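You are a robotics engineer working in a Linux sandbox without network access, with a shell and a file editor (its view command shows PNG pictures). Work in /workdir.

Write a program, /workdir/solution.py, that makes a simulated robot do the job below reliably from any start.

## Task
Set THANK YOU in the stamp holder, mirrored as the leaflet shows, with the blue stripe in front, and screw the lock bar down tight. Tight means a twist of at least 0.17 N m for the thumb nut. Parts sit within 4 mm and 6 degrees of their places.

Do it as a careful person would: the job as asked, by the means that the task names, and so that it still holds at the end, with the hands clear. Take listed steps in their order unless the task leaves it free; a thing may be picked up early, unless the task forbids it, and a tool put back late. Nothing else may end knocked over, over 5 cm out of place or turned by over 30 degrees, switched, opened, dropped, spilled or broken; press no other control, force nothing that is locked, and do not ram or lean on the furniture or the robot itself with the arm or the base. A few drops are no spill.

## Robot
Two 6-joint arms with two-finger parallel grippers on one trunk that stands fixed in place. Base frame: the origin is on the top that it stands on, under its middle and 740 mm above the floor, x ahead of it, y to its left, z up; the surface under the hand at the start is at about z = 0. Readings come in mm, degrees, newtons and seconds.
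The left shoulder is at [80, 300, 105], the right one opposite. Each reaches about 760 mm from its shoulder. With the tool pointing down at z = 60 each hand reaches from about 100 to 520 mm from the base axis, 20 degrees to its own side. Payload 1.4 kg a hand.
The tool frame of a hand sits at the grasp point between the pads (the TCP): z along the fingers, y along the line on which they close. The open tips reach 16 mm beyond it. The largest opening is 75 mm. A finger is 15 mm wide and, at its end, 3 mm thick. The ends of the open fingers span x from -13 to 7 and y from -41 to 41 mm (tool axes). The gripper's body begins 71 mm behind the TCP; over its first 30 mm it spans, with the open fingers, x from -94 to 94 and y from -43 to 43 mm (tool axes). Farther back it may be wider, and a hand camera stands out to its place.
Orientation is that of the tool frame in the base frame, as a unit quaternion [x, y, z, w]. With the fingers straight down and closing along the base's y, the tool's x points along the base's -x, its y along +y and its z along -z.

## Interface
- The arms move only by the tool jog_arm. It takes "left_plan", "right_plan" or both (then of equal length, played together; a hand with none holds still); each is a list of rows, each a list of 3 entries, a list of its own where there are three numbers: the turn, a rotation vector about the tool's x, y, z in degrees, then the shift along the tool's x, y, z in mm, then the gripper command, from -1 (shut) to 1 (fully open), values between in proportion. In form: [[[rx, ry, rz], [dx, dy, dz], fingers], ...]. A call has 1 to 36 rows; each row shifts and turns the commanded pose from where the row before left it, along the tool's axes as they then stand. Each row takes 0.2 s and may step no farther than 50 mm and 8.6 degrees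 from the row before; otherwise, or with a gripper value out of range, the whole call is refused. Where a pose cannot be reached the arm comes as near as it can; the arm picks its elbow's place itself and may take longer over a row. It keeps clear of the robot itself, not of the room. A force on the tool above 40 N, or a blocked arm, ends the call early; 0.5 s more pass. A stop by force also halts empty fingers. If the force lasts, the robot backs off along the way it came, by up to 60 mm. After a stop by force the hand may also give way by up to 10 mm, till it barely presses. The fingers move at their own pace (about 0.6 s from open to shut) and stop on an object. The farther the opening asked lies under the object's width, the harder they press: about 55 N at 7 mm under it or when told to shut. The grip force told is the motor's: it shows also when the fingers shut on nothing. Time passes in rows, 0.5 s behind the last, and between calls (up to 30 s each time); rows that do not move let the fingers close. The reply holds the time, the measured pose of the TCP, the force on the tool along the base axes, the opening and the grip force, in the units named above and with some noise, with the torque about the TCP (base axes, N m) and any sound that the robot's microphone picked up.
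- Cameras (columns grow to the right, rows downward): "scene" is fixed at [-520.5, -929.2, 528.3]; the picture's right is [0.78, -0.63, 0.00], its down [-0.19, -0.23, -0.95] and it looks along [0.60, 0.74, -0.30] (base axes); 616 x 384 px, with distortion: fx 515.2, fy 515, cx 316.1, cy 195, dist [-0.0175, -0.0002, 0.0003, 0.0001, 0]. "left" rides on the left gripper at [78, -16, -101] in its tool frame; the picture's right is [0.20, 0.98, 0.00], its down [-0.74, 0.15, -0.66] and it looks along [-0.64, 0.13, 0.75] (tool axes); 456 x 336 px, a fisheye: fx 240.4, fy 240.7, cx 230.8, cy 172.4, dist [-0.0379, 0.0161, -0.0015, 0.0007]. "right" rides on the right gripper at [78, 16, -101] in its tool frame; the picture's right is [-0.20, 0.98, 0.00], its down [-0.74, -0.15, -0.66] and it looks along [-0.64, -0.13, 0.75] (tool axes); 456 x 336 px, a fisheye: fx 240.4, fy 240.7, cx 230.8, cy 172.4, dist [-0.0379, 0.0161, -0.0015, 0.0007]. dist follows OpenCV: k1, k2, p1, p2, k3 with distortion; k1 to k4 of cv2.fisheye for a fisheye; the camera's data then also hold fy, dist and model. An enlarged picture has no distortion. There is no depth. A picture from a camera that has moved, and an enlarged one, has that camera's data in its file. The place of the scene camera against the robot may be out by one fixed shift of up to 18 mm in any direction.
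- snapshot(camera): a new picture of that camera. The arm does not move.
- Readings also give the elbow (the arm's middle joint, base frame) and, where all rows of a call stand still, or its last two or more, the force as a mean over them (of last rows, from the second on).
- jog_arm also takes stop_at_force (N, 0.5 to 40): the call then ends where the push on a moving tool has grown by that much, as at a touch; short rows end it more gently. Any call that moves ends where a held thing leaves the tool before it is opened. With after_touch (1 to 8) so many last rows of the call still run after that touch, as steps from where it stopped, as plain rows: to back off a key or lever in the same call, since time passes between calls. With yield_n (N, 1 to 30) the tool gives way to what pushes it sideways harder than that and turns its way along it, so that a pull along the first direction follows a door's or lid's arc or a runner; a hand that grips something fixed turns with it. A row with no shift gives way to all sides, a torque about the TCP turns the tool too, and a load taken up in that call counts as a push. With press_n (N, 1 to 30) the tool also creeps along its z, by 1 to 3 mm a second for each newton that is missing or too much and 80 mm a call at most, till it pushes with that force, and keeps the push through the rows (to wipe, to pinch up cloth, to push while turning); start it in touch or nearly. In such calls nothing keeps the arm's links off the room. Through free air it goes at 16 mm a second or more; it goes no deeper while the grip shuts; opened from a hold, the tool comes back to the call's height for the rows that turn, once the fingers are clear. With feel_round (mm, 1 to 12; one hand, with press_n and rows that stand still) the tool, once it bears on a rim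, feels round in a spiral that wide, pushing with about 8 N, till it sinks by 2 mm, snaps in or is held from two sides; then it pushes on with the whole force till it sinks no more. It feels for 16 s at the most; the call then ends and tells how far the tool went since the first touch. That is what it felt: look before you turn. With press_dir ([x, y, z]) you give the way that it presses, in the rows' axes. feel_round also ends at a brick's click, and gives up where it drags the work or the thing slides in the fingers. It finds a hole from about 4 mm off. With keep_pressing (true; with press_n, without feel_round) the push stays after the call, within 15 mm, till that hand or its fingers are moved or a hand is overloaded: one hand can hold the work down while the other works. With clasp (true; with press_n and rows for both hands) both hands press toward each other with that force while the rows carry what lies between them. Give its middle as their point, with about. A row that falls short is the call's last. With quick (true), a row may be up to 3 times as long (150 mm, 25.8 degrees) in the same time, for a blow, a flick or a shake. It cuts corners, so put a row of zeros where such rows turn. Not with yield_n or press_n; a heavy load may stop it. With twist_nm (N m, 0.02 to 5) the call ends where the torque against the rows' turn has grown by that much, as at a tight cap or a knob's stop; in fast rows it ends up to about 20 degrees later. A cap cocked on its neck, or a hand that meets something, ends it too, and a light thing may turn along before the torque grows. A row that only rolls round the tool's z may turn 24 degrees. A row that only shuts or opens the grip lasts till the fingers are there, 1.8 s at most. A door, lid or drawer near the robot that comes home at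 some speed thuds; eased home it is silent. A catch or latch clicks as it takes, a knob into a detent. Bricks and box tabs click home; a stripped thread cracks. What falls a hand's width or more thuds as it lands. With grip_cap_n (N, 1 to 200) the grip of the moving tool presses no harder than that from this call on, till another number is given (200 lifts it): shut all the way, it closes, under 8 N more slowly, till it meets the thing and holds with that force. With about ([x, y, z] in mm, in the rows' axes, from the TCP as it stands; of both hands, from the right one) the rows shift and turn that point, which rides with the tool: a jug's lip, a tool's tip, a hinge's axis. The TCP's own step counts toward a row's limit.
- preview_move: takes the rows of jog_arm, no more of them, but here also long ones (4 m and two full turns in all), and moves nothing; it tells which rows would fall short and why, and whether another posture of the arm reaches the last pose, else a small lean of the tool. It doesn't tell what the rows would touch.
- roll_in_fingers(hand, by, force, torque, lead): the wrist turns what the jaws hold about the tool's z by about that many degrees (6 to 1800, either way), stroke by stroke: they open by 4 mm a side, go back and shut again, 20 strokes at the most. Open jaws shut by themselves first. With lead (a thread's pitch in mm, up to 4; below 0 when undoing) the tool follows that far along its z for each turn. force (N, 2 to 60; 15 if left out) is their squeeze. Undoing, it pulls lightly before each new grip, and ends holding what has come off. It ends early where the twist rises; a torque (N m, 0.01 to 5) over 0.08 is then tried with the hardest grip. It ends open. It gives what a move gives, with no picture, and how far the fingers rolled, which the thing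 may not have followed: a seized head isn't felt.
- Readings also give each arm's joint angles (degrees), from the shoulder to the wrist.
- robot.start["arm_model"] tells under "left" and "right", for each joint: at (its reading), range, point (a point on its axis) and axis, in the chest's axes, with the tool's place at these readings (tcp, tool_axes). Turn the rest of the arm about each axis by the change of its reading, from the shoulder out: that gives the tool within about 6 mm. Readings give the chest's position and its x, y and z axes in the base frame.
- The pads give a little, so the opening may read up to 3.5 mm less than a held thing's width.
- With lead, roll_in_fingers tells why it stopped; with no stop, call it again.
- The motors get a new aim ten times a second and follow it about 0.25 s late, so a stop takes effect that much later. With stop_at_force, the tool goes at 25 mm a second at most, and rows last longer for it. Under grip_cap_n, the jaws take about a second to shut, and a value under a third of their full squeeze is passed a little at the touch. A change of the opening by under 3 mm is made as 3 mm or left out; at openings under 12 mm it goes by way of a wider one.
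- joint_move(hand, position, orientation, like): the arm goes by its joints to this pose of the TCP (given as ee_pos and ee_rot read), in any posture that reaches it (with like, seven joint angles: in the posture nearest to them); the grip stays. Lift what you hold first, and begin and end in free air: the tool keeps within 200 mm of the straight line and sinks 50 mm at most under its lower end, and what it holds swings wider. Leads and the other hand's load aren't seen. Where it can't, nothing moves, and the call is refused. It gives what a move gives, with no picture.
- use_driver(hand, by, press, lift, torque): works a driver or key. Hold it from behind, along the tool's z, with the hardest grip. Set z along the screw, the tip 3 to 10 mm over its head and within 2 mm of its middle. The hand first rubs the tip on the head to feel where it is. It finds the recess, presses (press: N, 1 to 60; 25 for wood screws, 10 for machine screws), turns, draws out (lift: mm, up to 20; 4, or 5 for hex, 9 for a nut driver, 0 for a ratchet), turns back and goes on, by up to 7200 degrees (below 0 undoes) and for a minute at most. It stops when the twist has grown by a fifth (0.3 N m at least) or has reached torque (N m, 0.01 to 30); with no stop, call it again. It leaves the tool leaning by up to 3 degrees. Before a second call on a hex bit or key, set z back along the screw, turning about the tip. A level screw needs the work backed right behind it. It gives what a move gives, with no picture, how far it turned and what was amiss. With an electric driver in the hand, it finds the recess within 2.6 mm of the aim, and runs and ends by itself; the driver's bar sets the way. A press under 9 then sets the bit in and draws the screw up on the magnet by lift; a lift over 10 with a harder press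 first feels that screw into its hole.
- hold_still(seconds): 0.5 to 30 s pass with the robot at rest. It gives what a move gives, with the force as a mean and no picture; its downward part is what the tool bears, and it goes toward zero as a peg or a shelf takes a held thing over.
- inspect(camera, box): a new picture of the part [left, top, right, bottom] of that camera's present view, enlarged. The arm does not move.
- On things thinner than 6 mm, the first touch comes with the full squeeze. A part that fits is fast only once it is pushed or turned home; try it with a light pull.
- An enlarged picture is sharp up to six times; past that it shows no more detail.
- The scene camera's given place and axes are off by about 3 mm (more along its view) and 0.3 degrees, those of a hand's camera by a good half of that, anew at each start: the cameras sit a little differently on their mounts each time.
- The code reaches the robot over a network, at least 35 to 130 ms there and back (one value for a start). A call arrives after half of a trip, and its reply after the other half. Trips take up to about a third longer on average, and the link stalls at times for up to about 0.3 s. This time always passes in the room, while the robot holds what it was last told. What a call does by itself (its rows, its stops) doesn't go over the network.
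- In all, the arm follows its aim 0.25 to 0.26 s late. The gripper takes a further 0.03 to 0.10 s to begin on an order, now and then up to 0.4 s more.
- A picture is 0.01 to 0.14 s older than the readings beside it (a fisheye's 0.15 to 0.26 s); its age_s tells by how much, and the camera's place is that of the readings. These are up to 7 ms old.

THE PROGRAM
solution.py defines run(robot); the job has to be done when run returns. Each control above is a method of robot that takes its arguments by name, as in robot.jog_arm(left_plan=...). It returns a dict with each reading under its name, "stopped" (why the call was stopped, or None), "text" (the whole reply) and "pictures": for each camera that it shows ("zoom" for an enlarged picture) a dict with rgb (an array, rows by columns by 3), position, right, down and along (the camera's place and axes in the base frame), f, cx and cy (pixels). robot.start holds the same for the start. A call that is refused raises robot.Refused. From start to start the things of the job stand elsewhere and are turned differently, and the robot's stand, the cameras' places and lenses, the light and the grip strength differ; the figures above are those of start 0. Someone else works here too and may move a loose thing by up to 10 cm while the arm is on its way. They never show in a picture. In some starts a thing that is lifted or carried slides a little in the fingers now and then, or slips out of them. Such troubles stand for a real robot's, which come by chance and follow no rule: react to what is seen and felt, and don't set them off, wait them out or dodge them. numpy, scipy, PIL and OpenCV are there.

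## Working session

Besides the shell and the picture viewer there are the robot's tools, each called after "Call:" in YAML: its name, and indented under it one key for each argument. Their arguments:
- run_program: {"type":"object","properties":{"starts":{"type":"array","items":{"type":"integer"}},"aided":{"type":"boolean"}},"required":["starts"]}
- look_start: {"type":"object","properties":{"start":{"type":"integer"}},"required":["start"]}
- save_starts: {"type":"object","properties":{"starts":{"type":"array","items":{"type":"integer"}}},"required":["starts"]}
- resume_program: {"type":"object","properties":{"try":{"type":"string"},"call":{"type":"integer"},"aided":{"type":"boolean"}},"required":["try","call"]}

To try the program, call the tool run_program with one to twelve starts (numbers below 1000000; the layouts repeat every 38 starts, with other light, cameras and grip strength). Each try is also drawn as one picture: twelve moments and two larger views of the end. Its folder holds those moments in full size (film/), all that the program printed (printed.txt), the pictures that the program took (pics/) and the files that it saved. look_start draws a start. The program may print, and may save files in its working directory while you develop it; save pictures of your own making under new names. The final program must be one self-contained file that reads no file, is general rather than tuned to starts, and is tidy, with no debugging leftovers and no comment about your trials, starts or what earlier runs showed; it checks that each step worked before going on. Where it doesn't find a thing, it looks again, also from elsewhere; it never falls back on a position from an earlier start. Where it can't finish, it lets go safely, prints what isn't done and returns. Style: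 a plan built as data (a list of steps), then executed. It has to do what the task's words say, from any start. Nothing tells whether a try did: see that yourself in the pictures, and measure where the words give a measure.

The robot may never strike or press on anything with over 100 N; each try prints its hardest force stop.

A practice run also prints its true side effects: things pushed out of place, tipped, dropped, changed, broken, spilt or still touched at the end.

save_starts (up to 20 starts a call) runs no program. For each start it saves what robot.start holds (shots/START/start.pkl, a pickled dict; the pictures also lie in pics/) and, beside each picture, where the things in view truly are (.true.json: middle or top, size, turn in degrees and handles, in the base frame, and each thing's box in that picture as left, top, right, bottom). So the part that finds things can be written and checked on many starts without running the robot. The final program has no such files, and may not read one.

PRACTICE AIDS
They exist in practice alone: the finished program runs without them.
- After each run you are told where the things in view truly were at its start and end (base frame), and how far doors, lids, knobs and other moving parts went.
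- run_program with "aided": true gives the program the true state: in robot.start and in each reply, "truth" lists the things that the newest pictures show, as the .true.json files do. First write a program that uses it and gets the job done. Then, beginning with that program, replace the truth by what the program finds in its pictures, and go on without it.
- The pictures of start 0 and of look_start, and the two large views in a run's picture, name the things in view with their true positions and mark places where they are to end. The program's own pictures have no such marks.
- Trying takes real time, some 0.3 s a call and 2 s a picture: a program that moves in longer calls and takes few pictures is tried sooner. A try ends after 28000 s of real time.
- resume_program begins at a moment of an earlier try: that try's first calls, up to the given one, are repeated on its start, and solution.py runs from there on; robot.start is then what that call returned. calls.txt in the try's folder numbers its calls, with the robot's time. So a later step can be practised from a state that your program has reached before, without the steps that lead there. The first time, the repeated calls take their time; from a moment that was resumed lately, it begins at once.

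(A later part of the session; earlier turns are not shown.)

```bash
cd /workdir; cat dev/parts/80_look.py dev/parts/90_run.py
```

```text
# ----------------------------------------------------------------- looking

def in_camera(view, boxes):
    to_camera = inv(view.camera())
    return [(to_camera @ place, low, high) for place, low, high in boxes]


def square(centre, half):
    return corners((*(centre - half), 0), (*(centre + half), Block.relief))


class Load:
    """A thing in the fingers; its pose is kept against the hand's camera."""

    def __init__(self, arm, shape, held):
        self.arm, self.shape, self.taken, self.width = arm, shape, held, arm.width
        self.local = inv(arm.camera_on_tool) @ held
        self.cov = np.diag(np.array([.35, .7, .5, .8, 1.2, .9]) ** 2)

    @property
    def held(self):
        return self.arm.camera_on_tool @ self.local

    @property
    def place(self):
        return self.arm.tool @ self.held

    def is_there(self):
        return self.arm.width > self.width - 6

    def look(self):
        """Measure how it sits in the fingers; tells whether it could be made out."""
        arm, shape = self.arm, self.shape
        if not self.is_there():
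            raise Trouble("it slipped out")
        view = arm.zoom(bounds(shape, self.place, 10))
        view.hand = view.hand_mask(0, -3)
        fingers = [box((-20, side * (arm.width / 2 - .4), -30), (8, side * (arm.width / 2 + 9), 16.5), view.tool)
                   for side in (-1, 1)]
        across = abs(self.held[1, :3])
        spread = np.r_[1.5 + 2.5 * across, 3 - across]
        sight = fit_shape(view, shape, self.local, 1.5, .4 * spread, fingers)
        for reach in (4, 10):
            shifted = fit_shape(view, shape, self.local, reach, spread * reach / 4, fingers, starts=reach)
            sight = shifted if shifted.score > sight.score + .05 else sight
            if sight.score > .42:
                break
        if sight.score < .3:
            return False
        change = to_vector(inv(self.local) @ sight.pose)
        if change @ np.linalg.solve(self.cov + sight.cov, change) > 20:
            self.cov += np.diag(np.r_[.3 + 6 * across, 4 - 3.7 * across] ** 2)
        gain = self.cov @ np.linalg.inv(self.cov + sight.cov)
        self.local = self.local @ from_vector(gain @ change)
        self.cov += np.diag(np.r_[.05 + .15 * across, .1 - .05 * across] ** 2) - gain @ self.cov
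        return True


class Eyes:
    """Looks through the hands' cameras, and keeps the table and the calibration up to date."""

    def __init__(self, table):
        self.table, self.calibration, self.has_holder = table, table.calibration, False

    def find_holder(self, arm, view, centre, half):
        """Look for the holder by its stripe."""
        guesses = holder_guesses(view, centre, half)
        for pair in zip(guesses[::2], guesses[1::2]):
            close = arm.zoom(np.vstack([bounds(HOLDER, guess, 10) for guess in pair]))
            if close is None:
                continue
            to_camera = inv(close.camera())
            sights = [fit_shape(close, HOLDER, to_camera @ guess, 12, (4, 4, 4, 10, 10, 20),
                                [box(t.shape.low, t.shape.high, to_camera @ guess @ t.place) for t in self.table.fitted], 3)
                      for guess in pair]
            sight = max(sights, key=lambda s: s.score)
            if sight.score < .42 or sight.shown < .3:
                continue
            if self.has_holder and self.calibration.observe(close, sight, 6, ITSELF) is not None:
                return True
            before = self.calibration.mean.copy(), self.calibration.cov.copy()
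            self.calibration.reset_holder(close.camera() @ sight.pose)
            if self.calibration.observe(close, sight, 6, ITSELF) is not None:
                self.has_holder = True
                return True
            self.calibration.mean, self.calibration.cov = before
        return False

    def see_holder(self, arm, covers=(), reach=5):
        """Measure the hand's place against the holder."""
        holder = self.calibration.holder
        view = arm.zoom(bounds(HOLDER, holder, 12))
        if view is not None:
            covers = in_camera(view, list(covers) + self.table.fitted_boxes() + self.table.loose_boxes())
            sight = fit_shape(view, HOLDER, inv(view.camera()) @ holder, reach, (1, 1, 1, 6, 6, 6), covers, starts=2)
            sight.cov /= max(sight.shown, .1) ** 2
            if sight.score > .35 and self.calibration.observe(view, sight, 5, ITSELF) is not None:
                return
            self.calibration.loosen_holder(2, 1)
            if sight.score > .42 and self.calibration.observe(view, sight, 6, ITSELF) is not None:
                return
        if not self.find_holder(arm, arm.snapshot(), holder[:2, 3], 220):
            raise Trouble("the holder is not where it was")

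    def see_part(self, arm, shape, part, covers=()):
        """Measure the hand's place against a stud or a nut with this pose in the holder; tells whether it is there."""
        place = self.calibration.holder @ part
        view = arm.zoom(bounds(shape, place, 9))
        if view is None:
            return False
        sight = fit_shape(view, shape, inv(view.camera()) @ place, 4, (.3, .3, .3, 2, 2, 2), in_camera(view, covers), starts=3)
        if sight.score < .55 or sight.shown < .8:
            return False
        self.calibration.loosen_holder(.7, 0)
        return self.calibration.observe(view, sight, 5, part) is not None

    def see_blocks(self, arm, blocks):
        """Measure how far along its row each of these fitted blocks stands; gives those seen to sit properly."""
        holder, seated = self.calibration.holder, []
        view = arm.zoom(np.vstack([bounds(block.shape, holder @ block.place, 14) for block in blocks]))
        for block in blocks if view else ():
            hiding = self.table.holder_boxes() + self.table.fitted_boxes(block.place)
            for x in block.place[0, 3] + np.array([0, 6, -6, 12, -12]):
                guess = shift(np.clip(x, 10 - POCKET_END, POCKET_END - 10), block.place[1, 3], FLOOR)
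                beside = [box(block.shape.low, block.shape.high, holder @ guess @ shift(20.5 * side), .3)
                          for side in {np.sign(other.place[0, 3] - block.place[0, 3]) for other in self.table.fitted
                                       if other is not block and apart(other.place, block.place) < 27}]
                sight = fit_shape(view, block.shape, inv(view.camera()) @ holder @ guess, 4, (2, 2, 3, 3, 2, 3),
                                  in_camera(view, hiding + beside), 3)
                off = to_vector(inv(holder @ guess) @ standing(view.camera(), block.shape, sight, FLOOR))
                likeness, shape, turn = read_glyph(view, sight.pose)
                if likeness > .7 and shape is block.shape and turn % (360 / shape.turns) == 0 \
                        and abs(off[4]) < 2.4 and abs(off[2]) < 5:
                    block.place = guess @ shift(off[3])
                    seated.append(block)
                    break
        return seated

    def see_bars(self, arm, view, centre, half):
        """View and sight of the bar, wherever a dark strip turns out to be it."""
        for guess in bar_guesses(view, centre, half):
            close = arm.zoom(bounds(BAR, guess, 20))
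            if close is not None:
                sight = fit_shape(close, BAR, inv(close.camera()) @ guess, 10, (2, 2, 4, 6, 6, 6), starts=2)
                if sight.score > .42 and sight.shown > .5:
                    yield close, BAR, sight

    def known_in(self, view, loose=True):
        """Shape and pose, in a camera's axes, of the known things."""
        to_camera = inv(view.camera())
        return ([(thing.shape, to_camera @ self.calibration.holder @ thing.place) for thing in self.table.fitted]
                + [(thing.shape, to_camera @ thing.place) for thing in self.table.loose if loose])

    def see_small_things(self, arm, centre, half):
        """View, shape and sight of the blocks and nuts in a square of the table, as far as they show well."""
        view = arm.zoom(square(centre, half))
        if view is None:
            return []
        if arm.load:
            view.fill(view.hand, bounds(arm.load.shape, arm.load.local, 3))
        found, chart, camera = small_things_in(view, centre, half + 20), self.table.chart, view.camera()
        if chart:
            found += fallen_blocks_in(view, centre, half + 20, [(shape, sight.pose) for shape, sight in found] + self.known_in(view, False))
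        return [(view, shape, sight) for shape, sight in found
                if view.f > sight.pose[2, 3] and camera[2, 3] > .53 * norm(sight.pose[:3, 3])
                and not (chart and chart.hides(camera[:3, 3], (camera @ sight.pose)[:2, 3]))]

    def measure(self, arm, shape, place, reach=5):
        """The exact place of a thing that lies about there, or None."""
        view = arm.zoom(bounds(shape, place, 2 * reach))
        if view is None:
            return None
        covers = in_camera(view, self.table.loose_boxes(place) + self.table.holder_boxes())
        sight = fit_shape(view, shape, inv(view.camera()) @ place, reach, (2, 2, 4, 5, 5, 5), covers, starts=3)
        return self.calibration.observe(view, sight, 7) if sight.score > .4 else None

    def take_in(self, found):
        """Note what a close look has shown, in place of what was thought to lie there; gives those things."""
        things = []
        for view, shape, sight in found:
            if not self.table.on_holder(standing(view.camera(), shape, sight)) and self.calibration.observe(view, sight, 7) is not None:
                things.append(self.table.note(shape, standing(view.camera(), shape, sight), 2 + sight.score))
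                self.table.forget(things[-1].place, but=things[-1])
        return things

    def look_over(self, arm, centre, half):
        return self.take_in(self.see_small_things(arm, centre, half))

    def look_round(self, arm, point, for_bar):
        """Look closely at whatever shows near a point that no known thing accounts for."""
        view = arm.snapshot()
        if for_bar:
            return self.take_in(list(self.see_bars(arm, view, point, 260)))
        spots = [spot for spot in spots_in(view, 300, self.known_in(view))
                 if not self.table.chart.hides(view.camera()[:3, 3], spot) and not self.table.on_holder(shift(*spot))]
        for spot in sorted(spots, key=lambda spot: norm(spot - point))[:5]:
            self.look_over(arm, spot, 45)

    def scan(self, arm, seen):
        """Search all that a raised camera shows; adds the camera, shape and sight of what it finds to seen."""
        view = arm.snapshot()
        below = view.camera()[:2, 3]
        self.find_holder(arm, view, below, 400)
        known = [standing(camera(), shape, sight)[:2, 3] for camera, shape, sight in seen]
        spots = [spot for spot in spots_in(view, 360) if sum(norm(spot - place) < 25 for place in known) < 2]
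        found = list(self.see_bars(arm, view, below, 420))
        for _ in range(5):
            if spots:
                group = np.array([spot for spot in spots if abs(spot - spots[0]).max() < 120])
                centre = (group.min(0) + group.max(0)) / 2
                found += self.see_small_things(arm, centre, 125)
                spots = [spot for spot in spots[1:] if abs(spot - centre).max() > 100]
        for close, shape, sight in found:
            if not self.table.on_holder(standing(close.camera(), shape, sight)) and \
                    self.calibration.observe(close, sight, 7) is not None:
                seen.append((close.camera, shape, sight))
        return view
# ---------------------------------------------------------------- the plan

PLAN = [
    ("raise the arms", Job.unfold),
    ("find the parts", Job.survey),
    ("measure the arms against the holder", Job.calibrate),
    ("turn the blue stripe to the front", Job.face_front),
    ("set T", Job.set_block, "T", BACK, 41.1),
    ("set H", Job.set_block, "H", BACK, 21.1),
    ("set A", Job.set_block, "A", BACK, 1.1),
    ("set N", Job.set_block, "N", BACK, -18.9),
    ("set K", Job.set_block, "K", BACK, -38.9),
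    ("set Y", Job.set_block, "Y", FRONT, 16.0),
    ("set O", Job.set_block, "O", FRONT, -4.0),
    ("set U", Job.set_block, "U", FRONT, -24.0),
    ("set the right heart", Job.set_block, "heart", FRONT, 41.1),
    ("set the left heart", Job.set_block, "heart", FRONT, -38.9),
    ("check both rows", Job.check_rows),
    ("put the lock bar on", Job.set_bar),
    ("press the lock bar down", Job.press_bar),
    ("put the right nut on", Job.set_nut, STUD_X),
    ("put the left nut on", Job.set_nut, -STUD_X),
    ("tighten the right nut", Job.tighten, STUD_X),
    ("tighten the left nut", Job.tighten, -STUD_X),
    ("take the hands away", Job.finish),
]
DISPENSABLE = (Job.face_front, Job.check_rows, Job.press_bar)     # the rest is still worth doing without these
ATTEMPTS = 6


def carry_out(job, title, skill, *arguments):
    """Try a step till it works; tells whether it did."""
    for _ in range(ATTEMPTS):
        try:
            skill(job, *arguments)
            return True
        except (Trouble, job.robot.Refused) as trouble:
            print(f"{title}: {trouble}")
        for _ in range(ATTEMPTS):
            with contextlib.suppress(Trouble, job.robot.Refused):
                job.recover()
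                break
    return False


def run(robot):
    job, undone = Job(robot), []
    for title, skill, *arguments in PLAN:
        stuck = any(other not in DISPENSABLE for _, other in undone)
        if stuck and skill is not Job.finish or not carry_out(job, title, skill, *arguments):
            undone.append((title, skill))
    print("Not done: " + "; ".join(title for title, _ in undone) if undone else "THANK YOU is set and the lock bar is tight.")
```

```bash
cd /workdir; sed -n 1,300p dev/parts/85_job.py
```

```text
# ----------------------------------------------------------------- the job

def folded(swing, glance=0):
    """Joint angles of a raised, drawn-in arm; at glance 1 or -1 its camera looks straight down, inward or outward."""
    return np.array([swing, -5, 90 + 7 * abs(glance), 84, 90 - 35 * glance, 90 * glance], float)


SURVEY = [(-35, -1), (0, -1), (35, -1), (65, -1), (35, 1), (0, 1), (-35, 1), (-65, 1)]
BACK, FRONT = 1, -1
RUBBING, TIGHT = .14, .38       # torques in N m as read; the wrist's own friction makes up to 0.1 of them


class Job:
    """The skills that the plan's steps are made of."""

    def __init__(self, robot):
        self.robot, self.calibration = robot, Calibration()
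        self.arms = [Arm(robot, name, self.calibration) for name in SIDES]
        self.table = Table(self.calibration)
        self.eyes, self.planner = Eyes(self.table), Planner(self.table, self.arms)
        self.arm = None
        self.left_at = None     # where a thing last left the fingers without standing in a known place
        self.surveys, self.leeway = 0, 30

    @property
    def holder(self):
        return self.calibration.holder

    @property
    def load(self):
        return self.arm and self.arm.load

    # Getting about

    def moving_points(self, arm):
        points = hand_points(arm.width)
        return np.vstack([points, apply(self.load.held, body_points(self.load.shape))]) if self.load else points

    def rise(self, arm):
        """Go straight up till the hand and its load are above the parts of the stamp."""
        missing = CLEAR - apply(arm.tool, self.moving_points(arm))[:, 2].min()
        if missing > 0:
            arm.follow([arm.joints_near(shift(z=z) @ arm.tool) for z in np.linspace(0, missing, 5)[1:]], .25)

    def travel(self, arm, goal, then=None):
        """Go to these joint angles by the way that keeps best clear of everything.

        If the tool is to go on to the pose then, there has to be room for it there.
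        """
        self.use(arm)
        self.rise(arm)
        points = self.moving_points(arm)

        def stops(route, count):
            return [q for a, b in zip([arm.q] + route, route) for q in np.linspace(a, b, count + 1)[1:]]

        def risk(route):
            bodies = [apply(arm.tool_at(q), points) for q in stops(route, 8)]
            return sum(self.table.chart.crowding(p) + max(CLEAR - 8 - p[:, 2].min(), 0) for p in bodies) + .3 * len(route)

        routes = [[goal]]
        for least in ((130,), (170,), (215,), (100, 220), (170, 220)):
            with contextlib.suppress(Trouble):
                start, end = arm.raised(arm.tool, *least), arm.raised(arm.tool_at(goal), *least)
                routes += [[start, end, goal], [start, folded(min(start[0], 45)), folded(min(end[0], 45)), end, goal]]
        work = [] if then is None else [arm.joints_near(then)]
        arm.find_aim()
        for route in sorted(routes, key=risk):
            path = stops(route, 30 // len(route))
            passed = arm.passable(path + work)
            if passed == len(path + work):
                return arm.follow(route)
            if passed >= len(path):
                break
        self.planner.avoid(arm, arm.tool_at(goal) if then is None else then, 15)
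        raise Blocked("the robot itself is in the way")

    def use(self, arm):
        """Only one arm works at a time; the other waits folded."""
        if self.arm not in (arm, None):
            self.travel(self.arm, PARKED)
        self.arm = arm

    # Finding the things

    def unfold(self):
        for arm in self.arms:
            arm.opening = 0
            arm.follow([arm.raised(arm.tool, 170), folded(arm.q[0]), PARKED])

    def survey(self):
        """Look over the whole table from above, from other places each time."""
        self.use(None)
        offset = (0, 17, -12, 8)[self.surveys % 4]
        self.surveys += 1
        views, seen = [], []
        for arm in self.arms:
            arm.opening = 0
            for swing, glance in SURVEY:
                arm.follow([folded(swing + offset, glance)])
                views.append(self.eyes.scan(arm, seen))
            arm.follow([PARKED])
        if not self.eyes.has_holder:
            raise Trouble("no holder to be seen")
        self.table.loose = []
        for camera, shape, sight in seen:
            self.table.note(shape, standing(camera(), shape, sight), sight.score)
        self.table.chart = Chart(views, [(thing.shape, thing.place) for thing in self.table.loose] + [(HOLDER, self.holder)])

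    def viewpoints(self, point):
        """Bring a camera over a point from one side after another, with the nearer arm first; gives the arm each time."""
        for arm in sorted(self.arms, key=lambda arm: norm(point - arm_foot(arm.side)[:2])):
            x, y = point - arm_foot(arm.side)[:2]
            for roll, low in ((0, 120), (-70, 95), (70, 95)) if np.hypot(x, y) < 560 else ():
                with contextlib.suppress(Blocked):
                    places = (arm.joints_near(tool_down(*point, z, np.degrees(np.arctan2(y, x)) + roll)) for z in range(low, 230, 30))
                    goal = next((q for q in places if self.table.chart.crowding(apply(arm.tool_at(q), hand_points(FULL_OPENING))) < 2), None)
                    if goal is not None:
                        arm.opening = FULL_OPENING
                        self.travel(arm, goal)
                        yield arm

    def cameras(self, point):
        """The working arm as it stands, then the viewpoints."""
        return itertools.chain([self.arm] if self.arm and norm(self.arm.tool[:2, 3] - point) < 100 else [], self.viewpoints(point))

    def calibrate(self):
        """Each arm looks at the holder from three sides, which tells how it differs from its readings."""
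        for arm in self.viewpoints(self.holder[:2, 3]):
            self.eyes.see_holder(arm, reach=10)

    def search(self, shape, point):
        """Look round a point from one side after another, till one more thing that may be of this shape is known."""
        known = len(self.table.candidates(shape))
        for arm in self.cameras(point):
            self.eyes.look_round(arm, point, shape is BAR)
            if len(self.table.candidates(shape)) > known:
                return

    def locate(self, shape):
        point, self.left_at = self.left_at, None
        if point is not None:
            self.search(shape, point)
        if not self.table.candidates(shape):
            self.survey()
        if not self.table.candidates(shape):
            raise Trouble("it is nowhere to be seen")
        return self.table.candidates(shape)[0]

    # Taking and setting down

    def approach(self, thing, move):
        """Go above a thing and look; tells whether it lies as the move expects."""
        arm, shape = move.grasp.arm, thing.shape
        self.use(arm)
        arm.opening = move.grasp.width + 16
        tool = move.source @ move.grasp.reach
        self.travel(arm, arm.joints_near(shift(z=CLEAR - 5) @ tool), tool)
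        self.table.loose.remove(thing)
        seen = self.eyes.look_over(arm, thing.place[:2, 3], 55)
        found = [other for other in seen if other.shape is shape]
        if (shape is BAR or thing.weight > 2) and not found and all(apart(other.place, thing.place) > 14 for other in seen) \
                and (place := self.eyes.measure(arm, shape, move.source, 8)) is not None:
            found = [self.table.note(shape, place, 2)]
        for other in found:
            place = min(copies(shape, other.place), key=lambda place: abs(yaw_of(inv(move.source) @ place)))
            if apart(place, move.source) < 15 and abs(yaw_of(inv(move.source) @ place)) < 16:
                move.source = place if shape is not NUT else flat(*place[:2, 3], yaw_of(move.source))
                return True
        if not found:
            self.planner.avoid(arm, tool, 4)
            self.left_at = thing.place[:2, 3]
        return False

    def take(self, shape, move):
        arm, grasp = move.grasp.arm, move.grasp
        gap = clearance(apply(move.source @ grasp.reach, hand_points(grasp.width + 8)), self.table.obstacles(move.source))
        arm.opening = grasp.width + 8 + 2 * np.clip((gap - 2) / 2, 0, 3)
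        arm.slide(APPROACH @ move.source @ grasp.reach, speed=.4)
        place = self.eyes.measure(arm, shape, move.source)
        if place is None:
            raise Trouble("it is not there any more")
        place = flat(*place[:2, 3], yaw_of(move.source if shape is NUT else place))
        tool = place @ grasp.reach
        if arm.can_jiggle(tool):
            arm.ease(shift(z=-4) @ APPROACH @ tool, shift(z=-5) @ APPROACH @ tool, tool, step=4)
            if abs(arm.tool[2, 3] - tool[2, 3]) < 6:
                arm.settle(place, inv(grasp.reach), np.array([3, 3, 3, 1.5, 1.5, 1.5]), 2)
        else:
            with contextlib.suppress(Interrupted):
                arm.slide(tool, speed=.1)
        if abs(arm.miss(place, inv(grasp.reach))[3:]).max() > 4.5:
            raise Trouble("the fingers did not get round it")
        arm.grip(0, grip_cap_n=200)
        if abs(arm.width + .8 - grasp.width) > (6 if shape in FALLEN else 3.2):
            raise Trouble("the grip missed it")
        held = inv(arm.tool) @ tool @ inv(grasp.pose)
        held[1, 3] -= apply(held, (0, 0, shape.grip_height))[1]
        self.table.forget(place)
        arm.load = Load(arm, shape, held)

    def pick_up(self, thing, move):
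        """Lift a thing as the move says; tells whether that was possible."""
        try:
            if not self.approach(thing, move):
                return False
            self.take(thing.shape, move)
        except Blocked:
            return False
        except Trouble:
            self.planner.avoid(move.grasp.arm, move.source @ move.grasp.reach, 8)
            raise
        self.rise(self.arm)
        self.load.look()
        return True

    def let_go(self, gap):
        """Open the fingers by this much on each side, and lift the hand."""
        arm = self.arm
        arm.grip(arm.width + 1 + 2 * gap)
        arm.load = None
        self.rise(arm)

    def set_down(self, place):
        load, arm = self.load, self.arm
        self.travel(arm, arm.joints_near(shift(z=CLEAR) @ place @ inv(load.held)), place @ inv(load.held))
        known = load.look()
        self.eyes.look_over(arm, place[:2, 3], 70)
        if not self.planner.is_free(load.shape, place, self.table.obstacles()):
            raise Trouble("its place on the table is taken")
        arm.follow([arm.joints_near(shift(z=z) @ place @ inv(load.held)) for z in (45, 30, 15)], .3)
        arm.ease(shift(z=-2) @ place @ inv(load.held), step=4)
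        if self.height() > place[2, 3] + 12:
            raise Trouble("it did not reach the table")
        if known and tilt_of(place) < 5:
            self.table.note(load.shape, flat(*load.place[:2, 3], yaw_of(load.place)), 10)
        else:
            self.left_at = place[:2, 3]
        self.let_go(5)

    def fetch(self, shape, goals, lift, away=0):
        """Get a thing into a hand so that it can go to one of the goals in the holder; gives that goal."""
        for _ in range(30):
            thing = self.locate(shape)
            try:
                move = self.planner.righting(thing) if thing.shape is not shape else self.planner.fitting(
                    thing, [self.holder @ goal for goal in goals], self.holder @ lift @ inv(self.holder), away)
            except Trouble:
                self.table.loose.remove(thing)
                self.left_at = thing.place[:2, 3]
                raise
            goal = inv(self.holder) @ move.target
            if self.pick_up(thing, move):
                if move.last and thing.shape is shape:
                    return goal
                self.set_down(move.target)
        raise Trouble("it cannot be got hold of")

    # Turning the holder

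    def best_stroke(self, tool_at, strokes):
        """Choose an arm and one of the strokes: each is its worth and its first and last yaw, in whole tens."""
        best = (0, None)
        for arm in self.arms:
            efforts = {yaw: self.planner.effort(arm, tool_at(yaw), shift(z=15), 34, []) for yaw in range(0, 360, 10)}
            for worth, start, end in strokes:
                worst = max(efforts[yaw % 360] for yaw in range(min(start, end), max(start, end) + 1, 10))
                best = max(best, (worth / (1 + worst / 15), arm, start, end), key=lambda option: option[0])
        if best[1] is None:
            raise Trouble("it is out of reach")
        return best[1:]

    def make_room(self):
        """Take the stamp's parts out of the circle that the holder sweeps; tells whether that is clear now."""
        for _ in range(10):
            near = [thing for thing in self.table.loose if SWEPT_RADIUS > norm(
                apply(thing.place, body_points(thing.shape))[:, :2] - self.holder[:2, 3], 1).min()]
            if not near or any(thing.shape.name in SPARE_LETTERS for thing in near):
                return not near
            move = self.planner.aside(near[0], box((-SWEPT_RADIUS,) * 3, (SWEPT_RADIUS,) * 3, flat(*self.holder[:2, 3], 0)))
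            if self.pick_up(near[0], move):
                self.set_down(move.target)
        return False

    def face_front(self):
        """Turn the holder by its rib till the blue stripe is in front."""
        def round_rib(yaw, lift=0.0):
            return self.holder @ tool_down(0, 0, FLOOR + 7 + lift, yaw) @ PAD

        for _ in range(5):
            missing = wrap(FRONT_YAW - yaw_of(self.holder))
            if abs(missing) < self.leeway:
                return
            if not self.make_room():
                raise Trouble("there is no room to turn it")
            arm, start, end = self.best_stroke(round_rib, [(abs(missing) - abs(wrap(missing - turn)), start, start + turn)
                                                           for start in (0, 180) for turn in range(-220, 221, 10)])
            arm.opening = 2 * POCKET_INNER + 20
            self.travel(arm, arm.joints_near(round_rib(start, CLEAR - FLOOR)))
            self.eyes.see_holder(arm)
```

```bash
cd /workdir; sed -n 301,560p dev/parts/85_job.py; cat dev/hooks.py dev/tracer.py dev/x_fall.py
```

```text
            arm.ease(round_rib(start, 16), round_rib(start, 15), round_rib(start), step=4)
            if abs(arm.miss(round_rib(start))[3:]).max() > 4:
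                raise Trouble("the fingers did not get round its rib")
            arm.grip(0, grip_cap_n=200)
            if not -4 < arm.width - 2 * POCKET_INNER < 1.5:
                raise Trouble("the grip missed its rib")
            held, self.leeway = inv(arm.tool) @ self.holder, 12
            try:
                arm.follow([arm.joints_for(round_rib(yaw)) for yaw in np.linspace(start, end, 40)[1:]], .4)
            finally:
                self.calibration.reset_holder(arm.tool @ held)
            self.let_go(7)
            self.eyes.see_holder(arm, reach=10)
        raise Trouble("it does not turn")

    # Fitting the parts

    def carrying(self, goal):
        """The pose of the tool that has the load at this place in the holder."""
        return self.holder @ goal @ inv(self.load.held)

    def height(self):
        return self.load.place[2, 3]

    def aim(self):
        """Look at the load and at the holder under it."""
        load = self.load
        known = load.look()
        slid = to_vector(inv(load.taken) @ load.held)
        slid[3:] += np.cross(np.radians(slid[:3]), (0, 0, load.shape.grip_height))
        if not known or norm(slid[:3]) > 14 or norm(slid[3:]) > 6:
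            raise Trouble("it has shifted in the fingers")
        self.eyes.see_holder(load.arm, [box(load.shape.low, load.shape.high, load.place)])

    def row_of(self, row):
        return [thing for thing in self.table.fitted if thing.place[1, 3] * row > 0]

    def confirm(self, blocks):
        """Look from one place after another till these blocks were seen to sit in their pockets; gives those that do not."""
        for arm in self.cameras(self.holder[:2, 3]):
            self.eyes.see_holder(arm)
            seen = self.eyes.see_blocks(arm, blocks)
            blocks = [block for block in blocks if block not in seen]
            if not blocks:
                break
        return blocks

    def insert(self, shape, row, x):
        """Stand a block in a pocket: down beside its neighbour onto the rib, out to the wall, then down and home."""
        middle = row * POCKET_MIDDLE
        neighbour = min(self.row_of(row), key=lambda other: abs(other.place[0, 3] - x), default=None)
        away = np.sign(x - neighbour.place[0, 3]) if neighbour else -1
        high = away * max(away * x, away * neighbour.place[0, 3] + 24) if neighbour else min(x, LAST_LANE)
        low = np.clip(high, -LAST_LANE, LAST_LANE)
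        self.fetch(shape, [shift(x, middle, FLOOR)], shift(high - x, -2.5 * row, 43), away)
        arm = self.arm

        def at(along, outward, z):
            return self.carrying(shift(along, middle + row * outward, z))

        self.travel(arm, arm.joints_near(at(high, -2.5, CLEAR)))
        for _ in range(3):
            self.aim()
            arm.ease(at(high, -2.5, 51), step=4, fading=3)
            self.aim()
            arm.ease(at(high, -2.5, 48), at(high, -2.5, 27), fading=2)
            if self.height() < 33:
                arm.ease(at(low, -2.5, 26), at(low, -2.5, 25), at(low, -2.5, 16), at(low, 3, 16), at(low, 3, 9), at(x + 1.5, 1.5, 9))
            for along, outward in ((0, 5), (1.5, 7), (-1.5, 7)):
                if FLOOR + 2 < self.height() < WALL_TOP - 2:
                    arm.ease(at(low + along, outward, self.height()), at(low + along, outward - 1, 9), at(x + 1.5, 1.5, 9))
            if self.height() < FLOOR + 3:
                self.table.fitted.append(Thing(shape, shift((inv(self.holder) @ self.load.place)[0, 3], middle, FLOOR)))
                return self.let_go(6.5)
            arm.ease(at(low, -1, 30), at(high, -1, 55), step=4, fading=2)
        raise Trouble("it does not go in")

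    def set_block(self, name, row, x):
        if not self.table.fitted_at(BLOCKS[name], x):
            self.insert(BLOCKS[name], row, x)
        block = self.table.fitted[-1]
        if self.confirm([block]):
            self.table.fitted.remove(block)
            raise Trouble("it does not sit in its pocket")

    def check_rows(self):
        for row in (FRONT, BACK):
            amiss = self.confirm(self.row_of(row))
            if amiss:
                raise Trouble(" and ".join(block.shape.name for block in amiss) + " not seen in place")

    def rub(self, tool_at, has_sunk):
        """Move the tool round in ever wider rings till what it presses on has sunk."""
        for radius in (1.5, 3, 4.5):
            if not has_sunk():
                self.arm.ease(*[tool_at(*rot_z(angle)[:2, 0] * radius) for angle in range(0, 361, 45)], step=1.6, fading=2)

    def thread_on(self, goal, tolerance, sight):
        """Bring the hole or holes of the load over the studs, and feel them onto them; sight takes the aim."""
        arm, load = self.arm, self.load

        def over(height, x=0.0, y=0.0):
            return shift(x, y, STUD_TOP + height - goal[2, 3]) @ goal

        def has_sunk():
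            return self.height() < STUD_TOP - 3.3

        self.travel(arm, arm.joints_near(self.carrying(over(CLEAR - STUD_TOP))))
        for _ in range(4):
            sight()
            arm.ease(self.carrying(over(8)), self.carrying(over(7)), self.carrying(over(3)), step=4)
            arm.settle(self.holder @ over(3), load.held, tolerance, 2)
            arm.ease(self.carrying(over(-6)), step=1.5, fading=3)
            self.rub(lambda x, y: self.carrying(over(-6, x, y)), has_sunk)
            arm.ease(self.carrying(over(-10)), step=2, fading=4)
            if has_sunk():
                load.look()
                foot = apply(inv(self.holder @ goal) @ load.place, corners(load.shape.low, load.shape.high)[::2])
                if foot[:, 2].max() + goal[2, 3] < STUD_TOP - 1 and norm(foot.mean(0)[:2]) < 4.5:
                    return
            arm.ease(shift(z=STUD_TOP + 6 - self.height()) @ arm.tool, self.carrying(over(20)), step=3, fading=1)
        raise Trouble("it does not go on")

    def set_bar(self):
        if not self.table.fitted_at(BAR, 0):
            goal = self.fetch(BAR, [shift(z=STUD_TOP - 6)], shift(z=26))
            self.thread_on(goal, np.array([2, 1, .35, 1, 1, 1.5]), self.aim)
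            self.table.fitted.append(Thing(BAR, shift(z=RIB_TOP)))
            self.let_go(2)

    def press_bar(self):
        """Push the bar down its studs with the shut fingers, and feel that it lies on the rib."""
        arm, top = self.arm, RIB_TOP + BAR.high[2]
        turned = inv(self.holder) @ arm.tool
        tips = hand_points(0) @ turned[:3, :3].T
        lowest = tips[tips[:, 2].argmin()]
        lowest[1] = 16 * turned[1, 2]

        def tips_at(x, y, z):
            return self.holder @ pose(turned[:3, :3], (x, y, z) - lowest)

        def has_sunk():
            return arm.tool[2, 3] + lowest[2] < top + 3.5

        arm.grip(0)
        for x in (0, 46, -46, 0):
            arm.ease(tips_at(x, 0, 56), step=6, fading=1)
            arm.ease(tips_at(x, 0, 52), tips_at(x, 0, top - 8), step=4, fading=4)
            self.rub(lambda dx, dy: tips_at(x + dx, dy, top - 6), has_sunk)
            down = has_sunk() and x == 0
            arm.ease(tips_at(x, 0, 54), step=6, fading=1)
            if down:
                return self.rise(arm)
        raise Trouble("it does not go down")

    def set_nut(self, x):
        place = shift(x, 0, THREAD_TOP)

        def sight():
            self.arm.follow([self.arm.joints_near(self.carrying(shift(z=CLEAR - THREAD_TOP) @ goal) @ shift(x=-9))])
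            self.aim()
            self.eyes.see_part(self.arm, STUD, shift(x, 0, STUD_TOP), [box(NUT.low, NUT.high, self.load.place)])

        if not self.table.fitted_at(NUT, x):
            goal = self.fetch(NUT, [place @ flat(0, 0, yaw) for yaw in (0, -25, 25)], shift(z=26))
            self.thread_on(goal, np.array([2, 2, 8, .7, .7, 1.2]), sight)
            self.table.fitted.append(Thing(NUT, place))
            self.let_go(5)
        if not any(self.eyes.see_part(arm, NUT, place) for arm in self.cameras(apply(self.holder, (x, 0, 0))[:2])):
            self.table.fitted.pop()
            raise Trouble("it does not sit on its stud")

    # Screwing down

    def round_stud(self, nut, yaw, lift=0.0):
        """The pose of the tool that has the pads round a nut; yaw counts from the holder's rib."""
        return self.holder @ nut.place @ tool_down(0, 0, NUT.grip_height + lift, yaw) @ PAD

    def twist(self, arm, nut, start, end):
        """Turn a nut clockwise from one yaw of the hand to another; gives the torque that the hand then bears."""
        yaws = np.linspace(start, end, int((start - end) / 8) + 2)
        arm.drag([arm.joints_for(self.round_stud(nut, yaw)) for yaw in yaws[1:]])
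        nut.place[2, 3] = max(nut.place[2, 3] - (start - end) / 360 * PITCH, NUT_SEAT)
        return arm.reply[arm.name + "_ft_torque"][2]

    def regrip(self, arm, nut, yaw, look):
        """Open the fingers, lift them clear, turn the hand back to yaw and take hold of the nut again."""
        if arm is not self.arm or apart(arm.tool, self.round_stud(nut, yaw)) > 12 or arm.opening > 0:
            arm.opening = 2 * NUT.radius + 8
            self.travel(arm, arm.joints_near(self.round_stud(nut, yaw, 30)))
            self.eyes.see_holder(arm)
            look = True
        else:
            arm.grip(2 * NUT.radius + 8)
            now = yaw + wrap(yaw_of(arm.tool @ inv(self.round_stud(nut, yaw))) + 135) - 135
            arm.follow([arm.joints_near(self.round_stud(nut, now, 15))], .4)
            arm.follow([arm.joints_near(self.round_stud(nut, turn, 15)) for turn in np.linspace(now, yaw, 8)], 1)
        if look and not self.eyes.see_part(arm, NUT, nut.place):
            self.eyes.see_holder(arm)
        arm.ease(self.round_stud(nut, yaw, 11), self.round_stud(nut, yaw, 10), self.round_stud(nut, yaw), step=4, fading=5)
        if abs(arm.miss(self.round_stud(nut, yaw))[3:]).max() > 4:
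            raise Trouble("the fingers did not get round the nut")
        arm.grip(0, grip_cap_n=200)
        if not -4 < arm.width - 2 * NUT.radius < 1.5:
            raise Trouble("the grip missed the nut")

    def tighten(self, x):
        """Screw a nut down stroke by stroke, till two grips in a row have met the torque."""
        nut = self.table.fitted_at(NUT, x)

        def aslant(yaw):
            return max(abs(wrap(yaw, 180)) - 25, 0)

        arm, start, end = self.best_stroke(functools.partial(self.round_stud, nut), [
            (span - 1.5 * (aslant(start) + aslant(start - span)), start, start - span)
            for start in range(0, 360, 10) for span in range(60, 240, 10)])
        was_tight = False
        for stroke in range(int(12 * 360 / (start - end))):
            self.regrip(arm, nut, start, stroke % 2 == 0)
            yaw, torque = start, RUBBING if was_tight else 0
            while yaw > end and torque < TIGHT:
                step = 7 if torque >= RUBBING else 24 if nut.place[2, 3] < NUT_SEAT + 2 else 80
                torque = self.twist(arm, nut, yaw, max(yaw - step, end))
                yaw -= step
            if torque >= TIGHT and was_tight and start - yaw < 90:
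                return self.let_go(4)
            was_tight = torque >= TIGHT
        raise Trouble("it does not get tight")

    # Ending well

    def recover(self):
        """Get the working hand free and clear, setting down what it holds."""
        arm = self.arm
        if arm is None:
            return
        arm.read(self.robot.hold_still(seconds=.5))
        if self.load and not self.load.is_there():
            self.left_at, arm.load = self.load.place[:2, 3], None
        if self.load:
            self.planner.avoid(arm, arm.tool, 1.5)
            self.set_down(self.planner.spot_for(self.load))
        elif arm.opening == 0:
            self.let_go(4)
        self.rise(arm)

    def finish(self):
        self.recover()
        self.use(None)
import numpy as np, functools
def install(P,R):
    J={}
    def wrap(cls,name,before=None,after=None):
        f=getattr(cls,name)
        def g(*a,**k):
            if before: before(*a,**k)
            r=f(*a,**k)
            if after: after(r,*a,**k)
            return r
        setattr(cls,name,g)
    say=lambda *a:print('%4d %4.0f'%(R.n,R.clock),*a)
    xyy=lambda p:'(%.0f %.0f %.0f)'%(p[0,3],p[1,3],P.yaw_of(p))
    wrap(P.Job,'__init__',None,lambda r,j,*a:J.update(j=j))
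    co=P.carry_out
    def carry_out(job,title,*a):
        say('=====',title); return co(job,title,*a)
    P.carry_out=carry_out
    def tr(name):
        H=[t for t in R.truth if 'holder' in t['name']]
        if not H: return ''
        H=P.flat(*H[0]['centre'][:2],H[0]['yaw'])@P.shift(y=3.5); o=[]
        for t in R.truth:
            if 'yaw' not in t or 'centre' not in t: continue
            n=t['name'].replace('letter ','').replace(' block','').replace('lock ','').replace('thumb ','')
            p=P.inv(H)@P.flat(*t['centre'][:2],t['yaw'],t['centre'][2])
            if n.lower()==name.lower() and abs(p[0,3])<100 and abs(p[1,3])<60: o.append('%s[%.0f %.0f %.0f y%.0f t%.0f]'%(n,*p[:3,3],P.yaw_of(p),t['tilt']))
        return 'TRUE '+' '.join(o)
    J['tr']=tr
    def surveyed(r,j): say('holder',xyy(j.holder),' '.join('%s%s%.1f'%(t.shape.name,xyy(t.place),t.weight) for t in j.table.loose),'pics',R.pics)
    wrap(P.Job,'survey',None,surveyed)
    def planned(m,pl,thing,*a):
        g=m.grasp; t=g.pose@P.tool_down(0,0,0,0)
        say('move',thing.shape.name,g.arm.name,'turn %.0f lean %.0f'%(P.yaw_of(t),P.tilt_of(t)*np.sign(np.cos(np.radians(P.yaw_of(t)))*g.pose[0,2]+np.sin(np.radians(P.yaw_of(t)))*g.pose[1,2]+1e-9)),'sway %.0f'%P.to_vector(P.inv(g.pose)@g.reach)[0],xyy(m.source),'->',xyy(m.target),'effort %.1f'%m.effort,'last' if m.last else 'DETOUR')
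    wrap(P.Planner,'next_move',None,planned); wrap(P.Planner,'aside',None,planned)
    wrap(P.Job,'approach',None,lambda r,j,t,m:r or say('NOT THERE',t.shape.name))
    wrap(P.Job,'take',None,lambda r,j,s,m:say(' took w%.1f'%j.arm.width,P.to_vector(m.grasp.pose@j.load.held)))
    fs=P.fit_shape
    def fit_shape(view,shape,guess,*a,**k):
        s=fs(view,shape,guess,*a,**k); J['fit']=(s,P.to_vector(P.inv(guess)@s.pose)); return s
    P.fit_shape=fit_shape
    last=lambda:'%.2f %.2f s%.1f %s'%(J['fit'][0].score,J['fit'][0].shown,J['fit'][0].surprise,J['fit'][1])
    wrap(P.Load,'look',None,lambda r,l:say('  load',last(),P.to_vector(P.inv(l.taken)@l.held)))
    wrap(P.Eyes,'see_holder',None,lambda r,*a,**k:say('  holder',last()))
    wrap(P.Eyes,'find_holder',None,lambda r,e,a,*b:r and say('  find_holder',a.name,last(),xyy(e.calibration.holder)))
    wrap(P.Eyes,'measure',None,lambda r,*a,**k:say('  measure',last()))
    def eased(r,arm,*a,**k):
        j=J['j']
        if j.load: say('  at',P.to_vector(P.inv(j.holder)@j.load.place) if P.apart(j.holder,j.load.place)<100 else j.load.place[:3,3])
    wrap(P.Arm,'ease',None,eased)
    wrap(P.Eyes,'see_blocks',None,lambda r,e,a,bs,*c:say(' blocks',' '.join('%s %.1f%s %s'%(b.shape.name,b.place[0,3],'' if b in r else ' UNSEEN',tr(b.shape.name)[5:]) for b in bs)))
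    wrap(P.Job,'press_bar',None,lambda r,j:say(' pressed',tr('bar')))
    wrap(P.Job,'rub',None,lambda r,j,*a:say('  rubbed tcp z %.1f'%j.arm.tool[2,3],tr(j.load.shape.name if j.load else 'bar')))
    wrap(P.Eyes,'see_part',None,lambda r,e,a,s,*b:say('  part',type(s).__name__,last(),r,tr('nut')))
    wrap(P.Arm,'passable',None,lambda r,a,p:r==len(p) or say('  blocked',r,len(p)))
    wrap(P.Job,'best_stroke',None,lambda r,*a:say(' stroke',r[0].name,r[1:]))
    wrap(P.Job,'twist',None,lambda r,j,a,n,*b:say('  twist tz %.2f z %.1f to %d'%(r,n.place[2,3],b[1])))
    wrap(P.Job,'recover',lambda j:say('RECOVER'))
    def fallen(r,v,*a):
        for sh,si in r: say('  fallen',P.FALLEN.index(sh),xyy(P.standing(v.camera(),sh,si)),'%.2f %.2f'%(si.score,si.shown),'z%.1f'%(v.camera()@si.pose)[2,3])
    wrap(P,'fallen_blocks_in',None,fallen)
    wrap(P.Job,'search',lambda j,s,p:say('SEARCH',s.name,p))
    wrap(P.Job,'set_down',None,lambda r,j,p:say(' set down',xyy(p),'tilt %.0f'%P.tilt_of(p)))
    wrap(P.Arm,'can_jiggle',None,lambda r,a,t:r or say('  CRAMPED'))
    wrap(P.Arm,'slide',None,lambda r,a,*t,**k:say('  slid',a.miss(t[-1])))
    import pickle
    def dump(r,j): pickle.dump((j.calibration.mean,j.calibration.cov,j.table.chart.heights),open('state.pkl','wb'))
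    wrap(P.Job,'calibrate',None,dump)
    R.J=J
    return J
"""dev wrapper: runs prog.run with a trace in out.txt, a picture-free log.pkl"""
import sys,pickle,re,time,contextlib,traceback,functools,resource
import numpy as np, cv2
cv2.setNumThreads(1)
np.set_printoptions(precision=1,suppress=True,linewidth=200)
class Log:
    def __init__(s,robot):
        s.r=robot; s.start=robot.start; s.Refused=robot.Refused; s.log=[]; s.n=0; s.clock=0; s.pics=0; s.truth=[]; s.f=open('log.pkl','wb'); s.add('start',{},robot.start)
    def add(s,n,k,r):
        r=dict(r)
        if r.get('pictures'): r['pictures']={c:dict(p,rgb=cv2.imencode('.jpg',p['rgb'],[1,97,cv2.IMWRITE_JPEG_SAMPLING_FACTOR,cv2.IMWRITE_JPEG_SAMPLING_FACTOR_444])[1]) for c,p in r['pictures'].items()}
        pickle.dump((n,k,r,None),s.f); s.f.flush()
    def __getattr__(s,n):
        def f(**k):
            try: r=getattr(s.r,n)(**k)
            except s.Refused as e: print('   REFUSED',n,e); raise
            s.n+=1; s.add(n,k,r); s.clock=r.get('clock',s.clock)
            if n in('snapshot','inspect'): s.pics+=1; s.truth=r.get('truth') or []
            elif n!='preview_move':
                odd=[l for l in r['text'].split('\n') if l.strip() and not re.match(r'(stops so far|clock|left_|right_|chest|left joints allow|right joints allow)',l) and not re.match(r'(done|ran|moved)\b[^;:]*$',l)]
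                if odd: print('   #%d %s:'%(s.n,n),' | '.join(odd)[:300])
            return r
        return f
def traced(P,script=None):
    def run(robot):
        out=sys.stdout
        with open('out.txt','w',buffering=1) as f, contextlib.redirect_stdout(f):
            R=Log(robot); import hooks; hooks.install(P,R)
            try: (script or P.run)(R)
            except Exception: traceback.print_exc(file=f); print('CRASH',file=out)
            print('END clock %.0f calls %d pics %d cpu %.0f mem %d'%(R.clock,R.n,R.pics,time.process_time(),resource.getrusage(0).ru_maxrss//1000))
        print(open('out.txt').read().strip().split('\n')[-2][:100])
    return run
"""dev: lets each block fall once after its first lift, to practise finding and righting it"""
import numpy as np,contextlib,os,re
import prog as P
def script(R):
    job=P.Job(R); done=set(); rng=np.random.default_rng(int(re.search(r'start(\d+)',os.getcwd())[1]))
    rise=P.Job.rise
    def short(n): return n.lower().replace('letter ','').replace(' block','').split()[-1]
    def show(name):
        print('TRUTH',[(t['name'],np.round(t['centre']),round(t.get('yaw',0)),round(t.get('tilt',0))) for t in R.truth if short(t['name'])==name.lower() and 'centre' in t])
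    def rise2(j,arm):
        rise(j,arm)
        if j.load and j.load.shape.name not in done and isinstance(j.load.shape,P.Block):
            done.add(j.load.shape.name); R.J['last']=j.load.shape.name
            t=arm.tool; v=[(0,45,0),(0,-40,0),(42,0,0),(-42,0,0),(25,30,0)][rng.integers(5)]
            with contextlib.suppress(P.Trouble):
                arm.follow([arm.joints_near(P.shift(z=rng.uniform(0,25))@t@P.from_vector(np.r_[v,0,0,0]))])
            print('DROPPING',j.load.shape.name,v,j.load.place[:3,3])
            arm.grip(60); arm.follow([arm.joints_near(P.shift(z=30)@t)]); arm.grip(0)
    P.Job.rise=rise2
    lo=P.Eyes.look_over
    def look_over(e,*a,**k):
        r=lo(e,*a,**k)
        if 'last' in R.J and (job.left_at is not None or any(t.shape in P.FALLEN for t in r) or not r): show(R.J['last'])
        return r
    P.Eyes.look_over=look_over
    for step in P.PLAN[:11]+P.PLAN[-1:]:
        P.carry_out(job,*step)
    print('finished')
```

```bash
cd /workdir; grep -n "" runs/036_start10/out.txt | sed -n 1,60p | cut -c1-200
```

```text
1:   0    0 ===== raise the arms
2:   5   12 ===== find the parts
3:  20   28   find_holder left 0.67 0.83 s3.5 [ 1.   1.5  0.  -8.6 -0.3  1. ] (336 -22 -86)
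4:  30   41   find_holder left 0.62 0.98 s1.5 [-0.5  1.4  0.1 -1.4  0.  -2.9] (334 -24 -87)
5:  39   48   find_holder left 0.60 1.00 s3.4 [-0.2  0.5 -0.4 -2.6 -0.6  2.8] (335 -21 -87)
6:  46   54   find_holder left 0.65 1.00 s2.4 [ 0.1  0.4  0.1 -0.7 -0.9  1.9] (335 -21 -87)
7:  80   95   find_holder right 0.70 0.79 s1.4 [ 0.5  1.   0.8 -0.4 -1.   5. ] (340 -21 -87)
8:  84   99   find_holder right 0.54 1.00 s1.7 [-0.3  0.3 -0.6  2.7  0.8  2. ] (342 -20 -87)
9:  91  105   find_holder right 0.62 1.00 s1.7 [ 0.  -0.2 -0.4  3.9 -0.1  1.9] (342 -20 -87)
10: 104  117 ===== measure the arms against the holder
11: 108  126   holder 0.63 0.98 s2.2 [ 0.3 -0.  -0.1  1.3  3.1  2.6]
12: 112  131   holder 0.66 0.98 s1.7 [ 0.1  0.5  0.1 -1.2 -0.1  0. ]
13: 116  138   holder 0.49 0.94 s1.9 [-0.  -0.1  0.1  0.6  1.4  1.1]
14: 125  156   holder 0.63 1.00 s2.8 [ 0.1  0.1  0.  -2.8 -0.2  1.3]
15: 129  161   holder 0.57 0.93 s1.8 [-0.   0.1 -0.2  0.5 -0.2  1.4]
16: 134  169   holder 0.67 0.96 s1.9 [ 0.3 -0.4 -0.1 -0.3 -0.7  0.3]
17: 134  169 ===== turn the blue stripe to the front
18: 134  169 ===== set T
19: 134  169 move T left turn 180 lean 20 sway 0 (454 112 113) -> (260 -25 150) effort 0.7 DETOUR
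20: 140  178   measure 0.60 1.00 s0.8 [ 0.2 -0.1  0.6 -0.2  1.1  0.6]
21: 143  190  took w23.1 [ 0.2 -0.1  0.   0.1  0.1 -0.9]
22:DROPPING T (-42, 0, 0) [471.1 121.2  66.4]
23:set T: it slipped out
24: 149  202 RECOVER
25: 151  204 SEARCH T [457.8 117.2]
26: 152  204   fallen 0 (358 121 45) 0.61 1.00 z-2.9
27:TRUTH [('letter t block', array([353., 119.,  10.]), -56, 90)]
28: 152  204 move fallen block left turn 0 lean -34 sway 0 (358 120 45) -> (360 125 0) effort 7.6 last
29: 157  212   fallen 0 (359 119 45) 0.62 1.00 z5.8
30:TRUTH [('letter t block', array([353., 119.,  10.]), -56, 90)]
31: 160  216   measure 0.61 0.58 s1.3 [-0.6  0.3  0.1 -0.4 -0.1  1.8]
32: 165  231  took w23.0 [ 0.2  0.   0.   0.5  0.  -1.7]
33: 167  234   load 0.60 0.50 s0.0 [-1.6 -1.2  0.2  0.2  0.8  1.5] [-0.  -0.1 -0.  -0.2  1.1 -0. ]
34: 172  242   load 0.65 0.48 s0.0 [-1.3 -3.8  0.2  1.2 -0.5  1. ] [-0.  -0.1 -0.  -0.2  1.2  0.4]
35: 173  242   fallen 2 (460 196 -0) 0.60 0.97 z-3.9
36:TRUTH [('letter t block', array([342., 121.,  82.]), 180, 17)]
37: 176  252   at [360.2 125.5  14.3]
38: 178  256  set down (360 125 0) tilt 74
39: 178  256 SEARCH T [360. 125.]
40: 179  256   fallen 1 (485 204 6) 0.59 0.67 z5.1
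41:TRUTH [('letter t block', array([338., 124.,  17.]), 180, 0)]
42: 179  256 move T right turn 180 lean 30 sway 0 (347 125 178) -> (367 -59 -87) effort 3.6 last
43: 189  275   measure 0.65 0.92 s0.9 [-0.  -0.3 -0.7  1.6 -0.3  0.9]
44: 192  287  took w23.1 [-0.   0.3 -0.1 -0.2 -0.   1.3]
45: 194  290   load 0.64 0.76 s0.0 [-0.3  0.4  0.7 -1.2  0.6  0.5] [-0.1  0.3  0.2 -0.7  0.6  0.7]
46: 198  296   load 0.60 0.76 s0.0 [-0.   0.1  0.2 -0.4  0.1 -0.2] [-0.1  0.3  0.2 -0.9  0.6  0.6]
47: 199  296   holder 0.54 0.82 s1.1 [-0.1  0.  -0.1  1.1 -0.4 -0.2]
48: 200  299   at [ 0.2 -0.3 -0.1 39.9 20.  51.2]
49: 201  299   load 0.60 0.76 s0.0 [-0.4  0.1  1.1 -0.2 -0.2 -0.1] [-0.1  0.3  0.4 -1.3  0.7  0.3]
50: 202  299   holder 0.53 0.77 s0.8 [-0.   0.1 -0.1  0.3 -0.1  0.3]
51: 203  305   at [-0.2  0.   0.  38.2 17.3 29. ]
52: 205  315   at [ 0.   0.7  0.2 38.8 23.5 11.8]
53: 208  318   holder 0.52 0.92 s0.7 [-0.1  0.   0.1 -0.1 -0.3  0.3]
54: 209  318  blocks T 40.0 t[40 22 29 y0 t0]
55: 209  318 ===== set H
56: 209  318 move H right turn 0 lean 40 sway 0 (166 265 116) -> (260 -25 90) effort 2.2 DETOUR
57: 216  328   measure 0.59 1.00 s1.8 [ 0.4 -0.8 -0.4 -0.3  0.2  1.2]
58:set H: the fingers did not get round it
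59: 217  336 RECOVER
60: 219  339 move H left turn 90 lean -20 sway -14 (166 266 -63) -> (260 -25 90) effort 2.7 DETOUR
```

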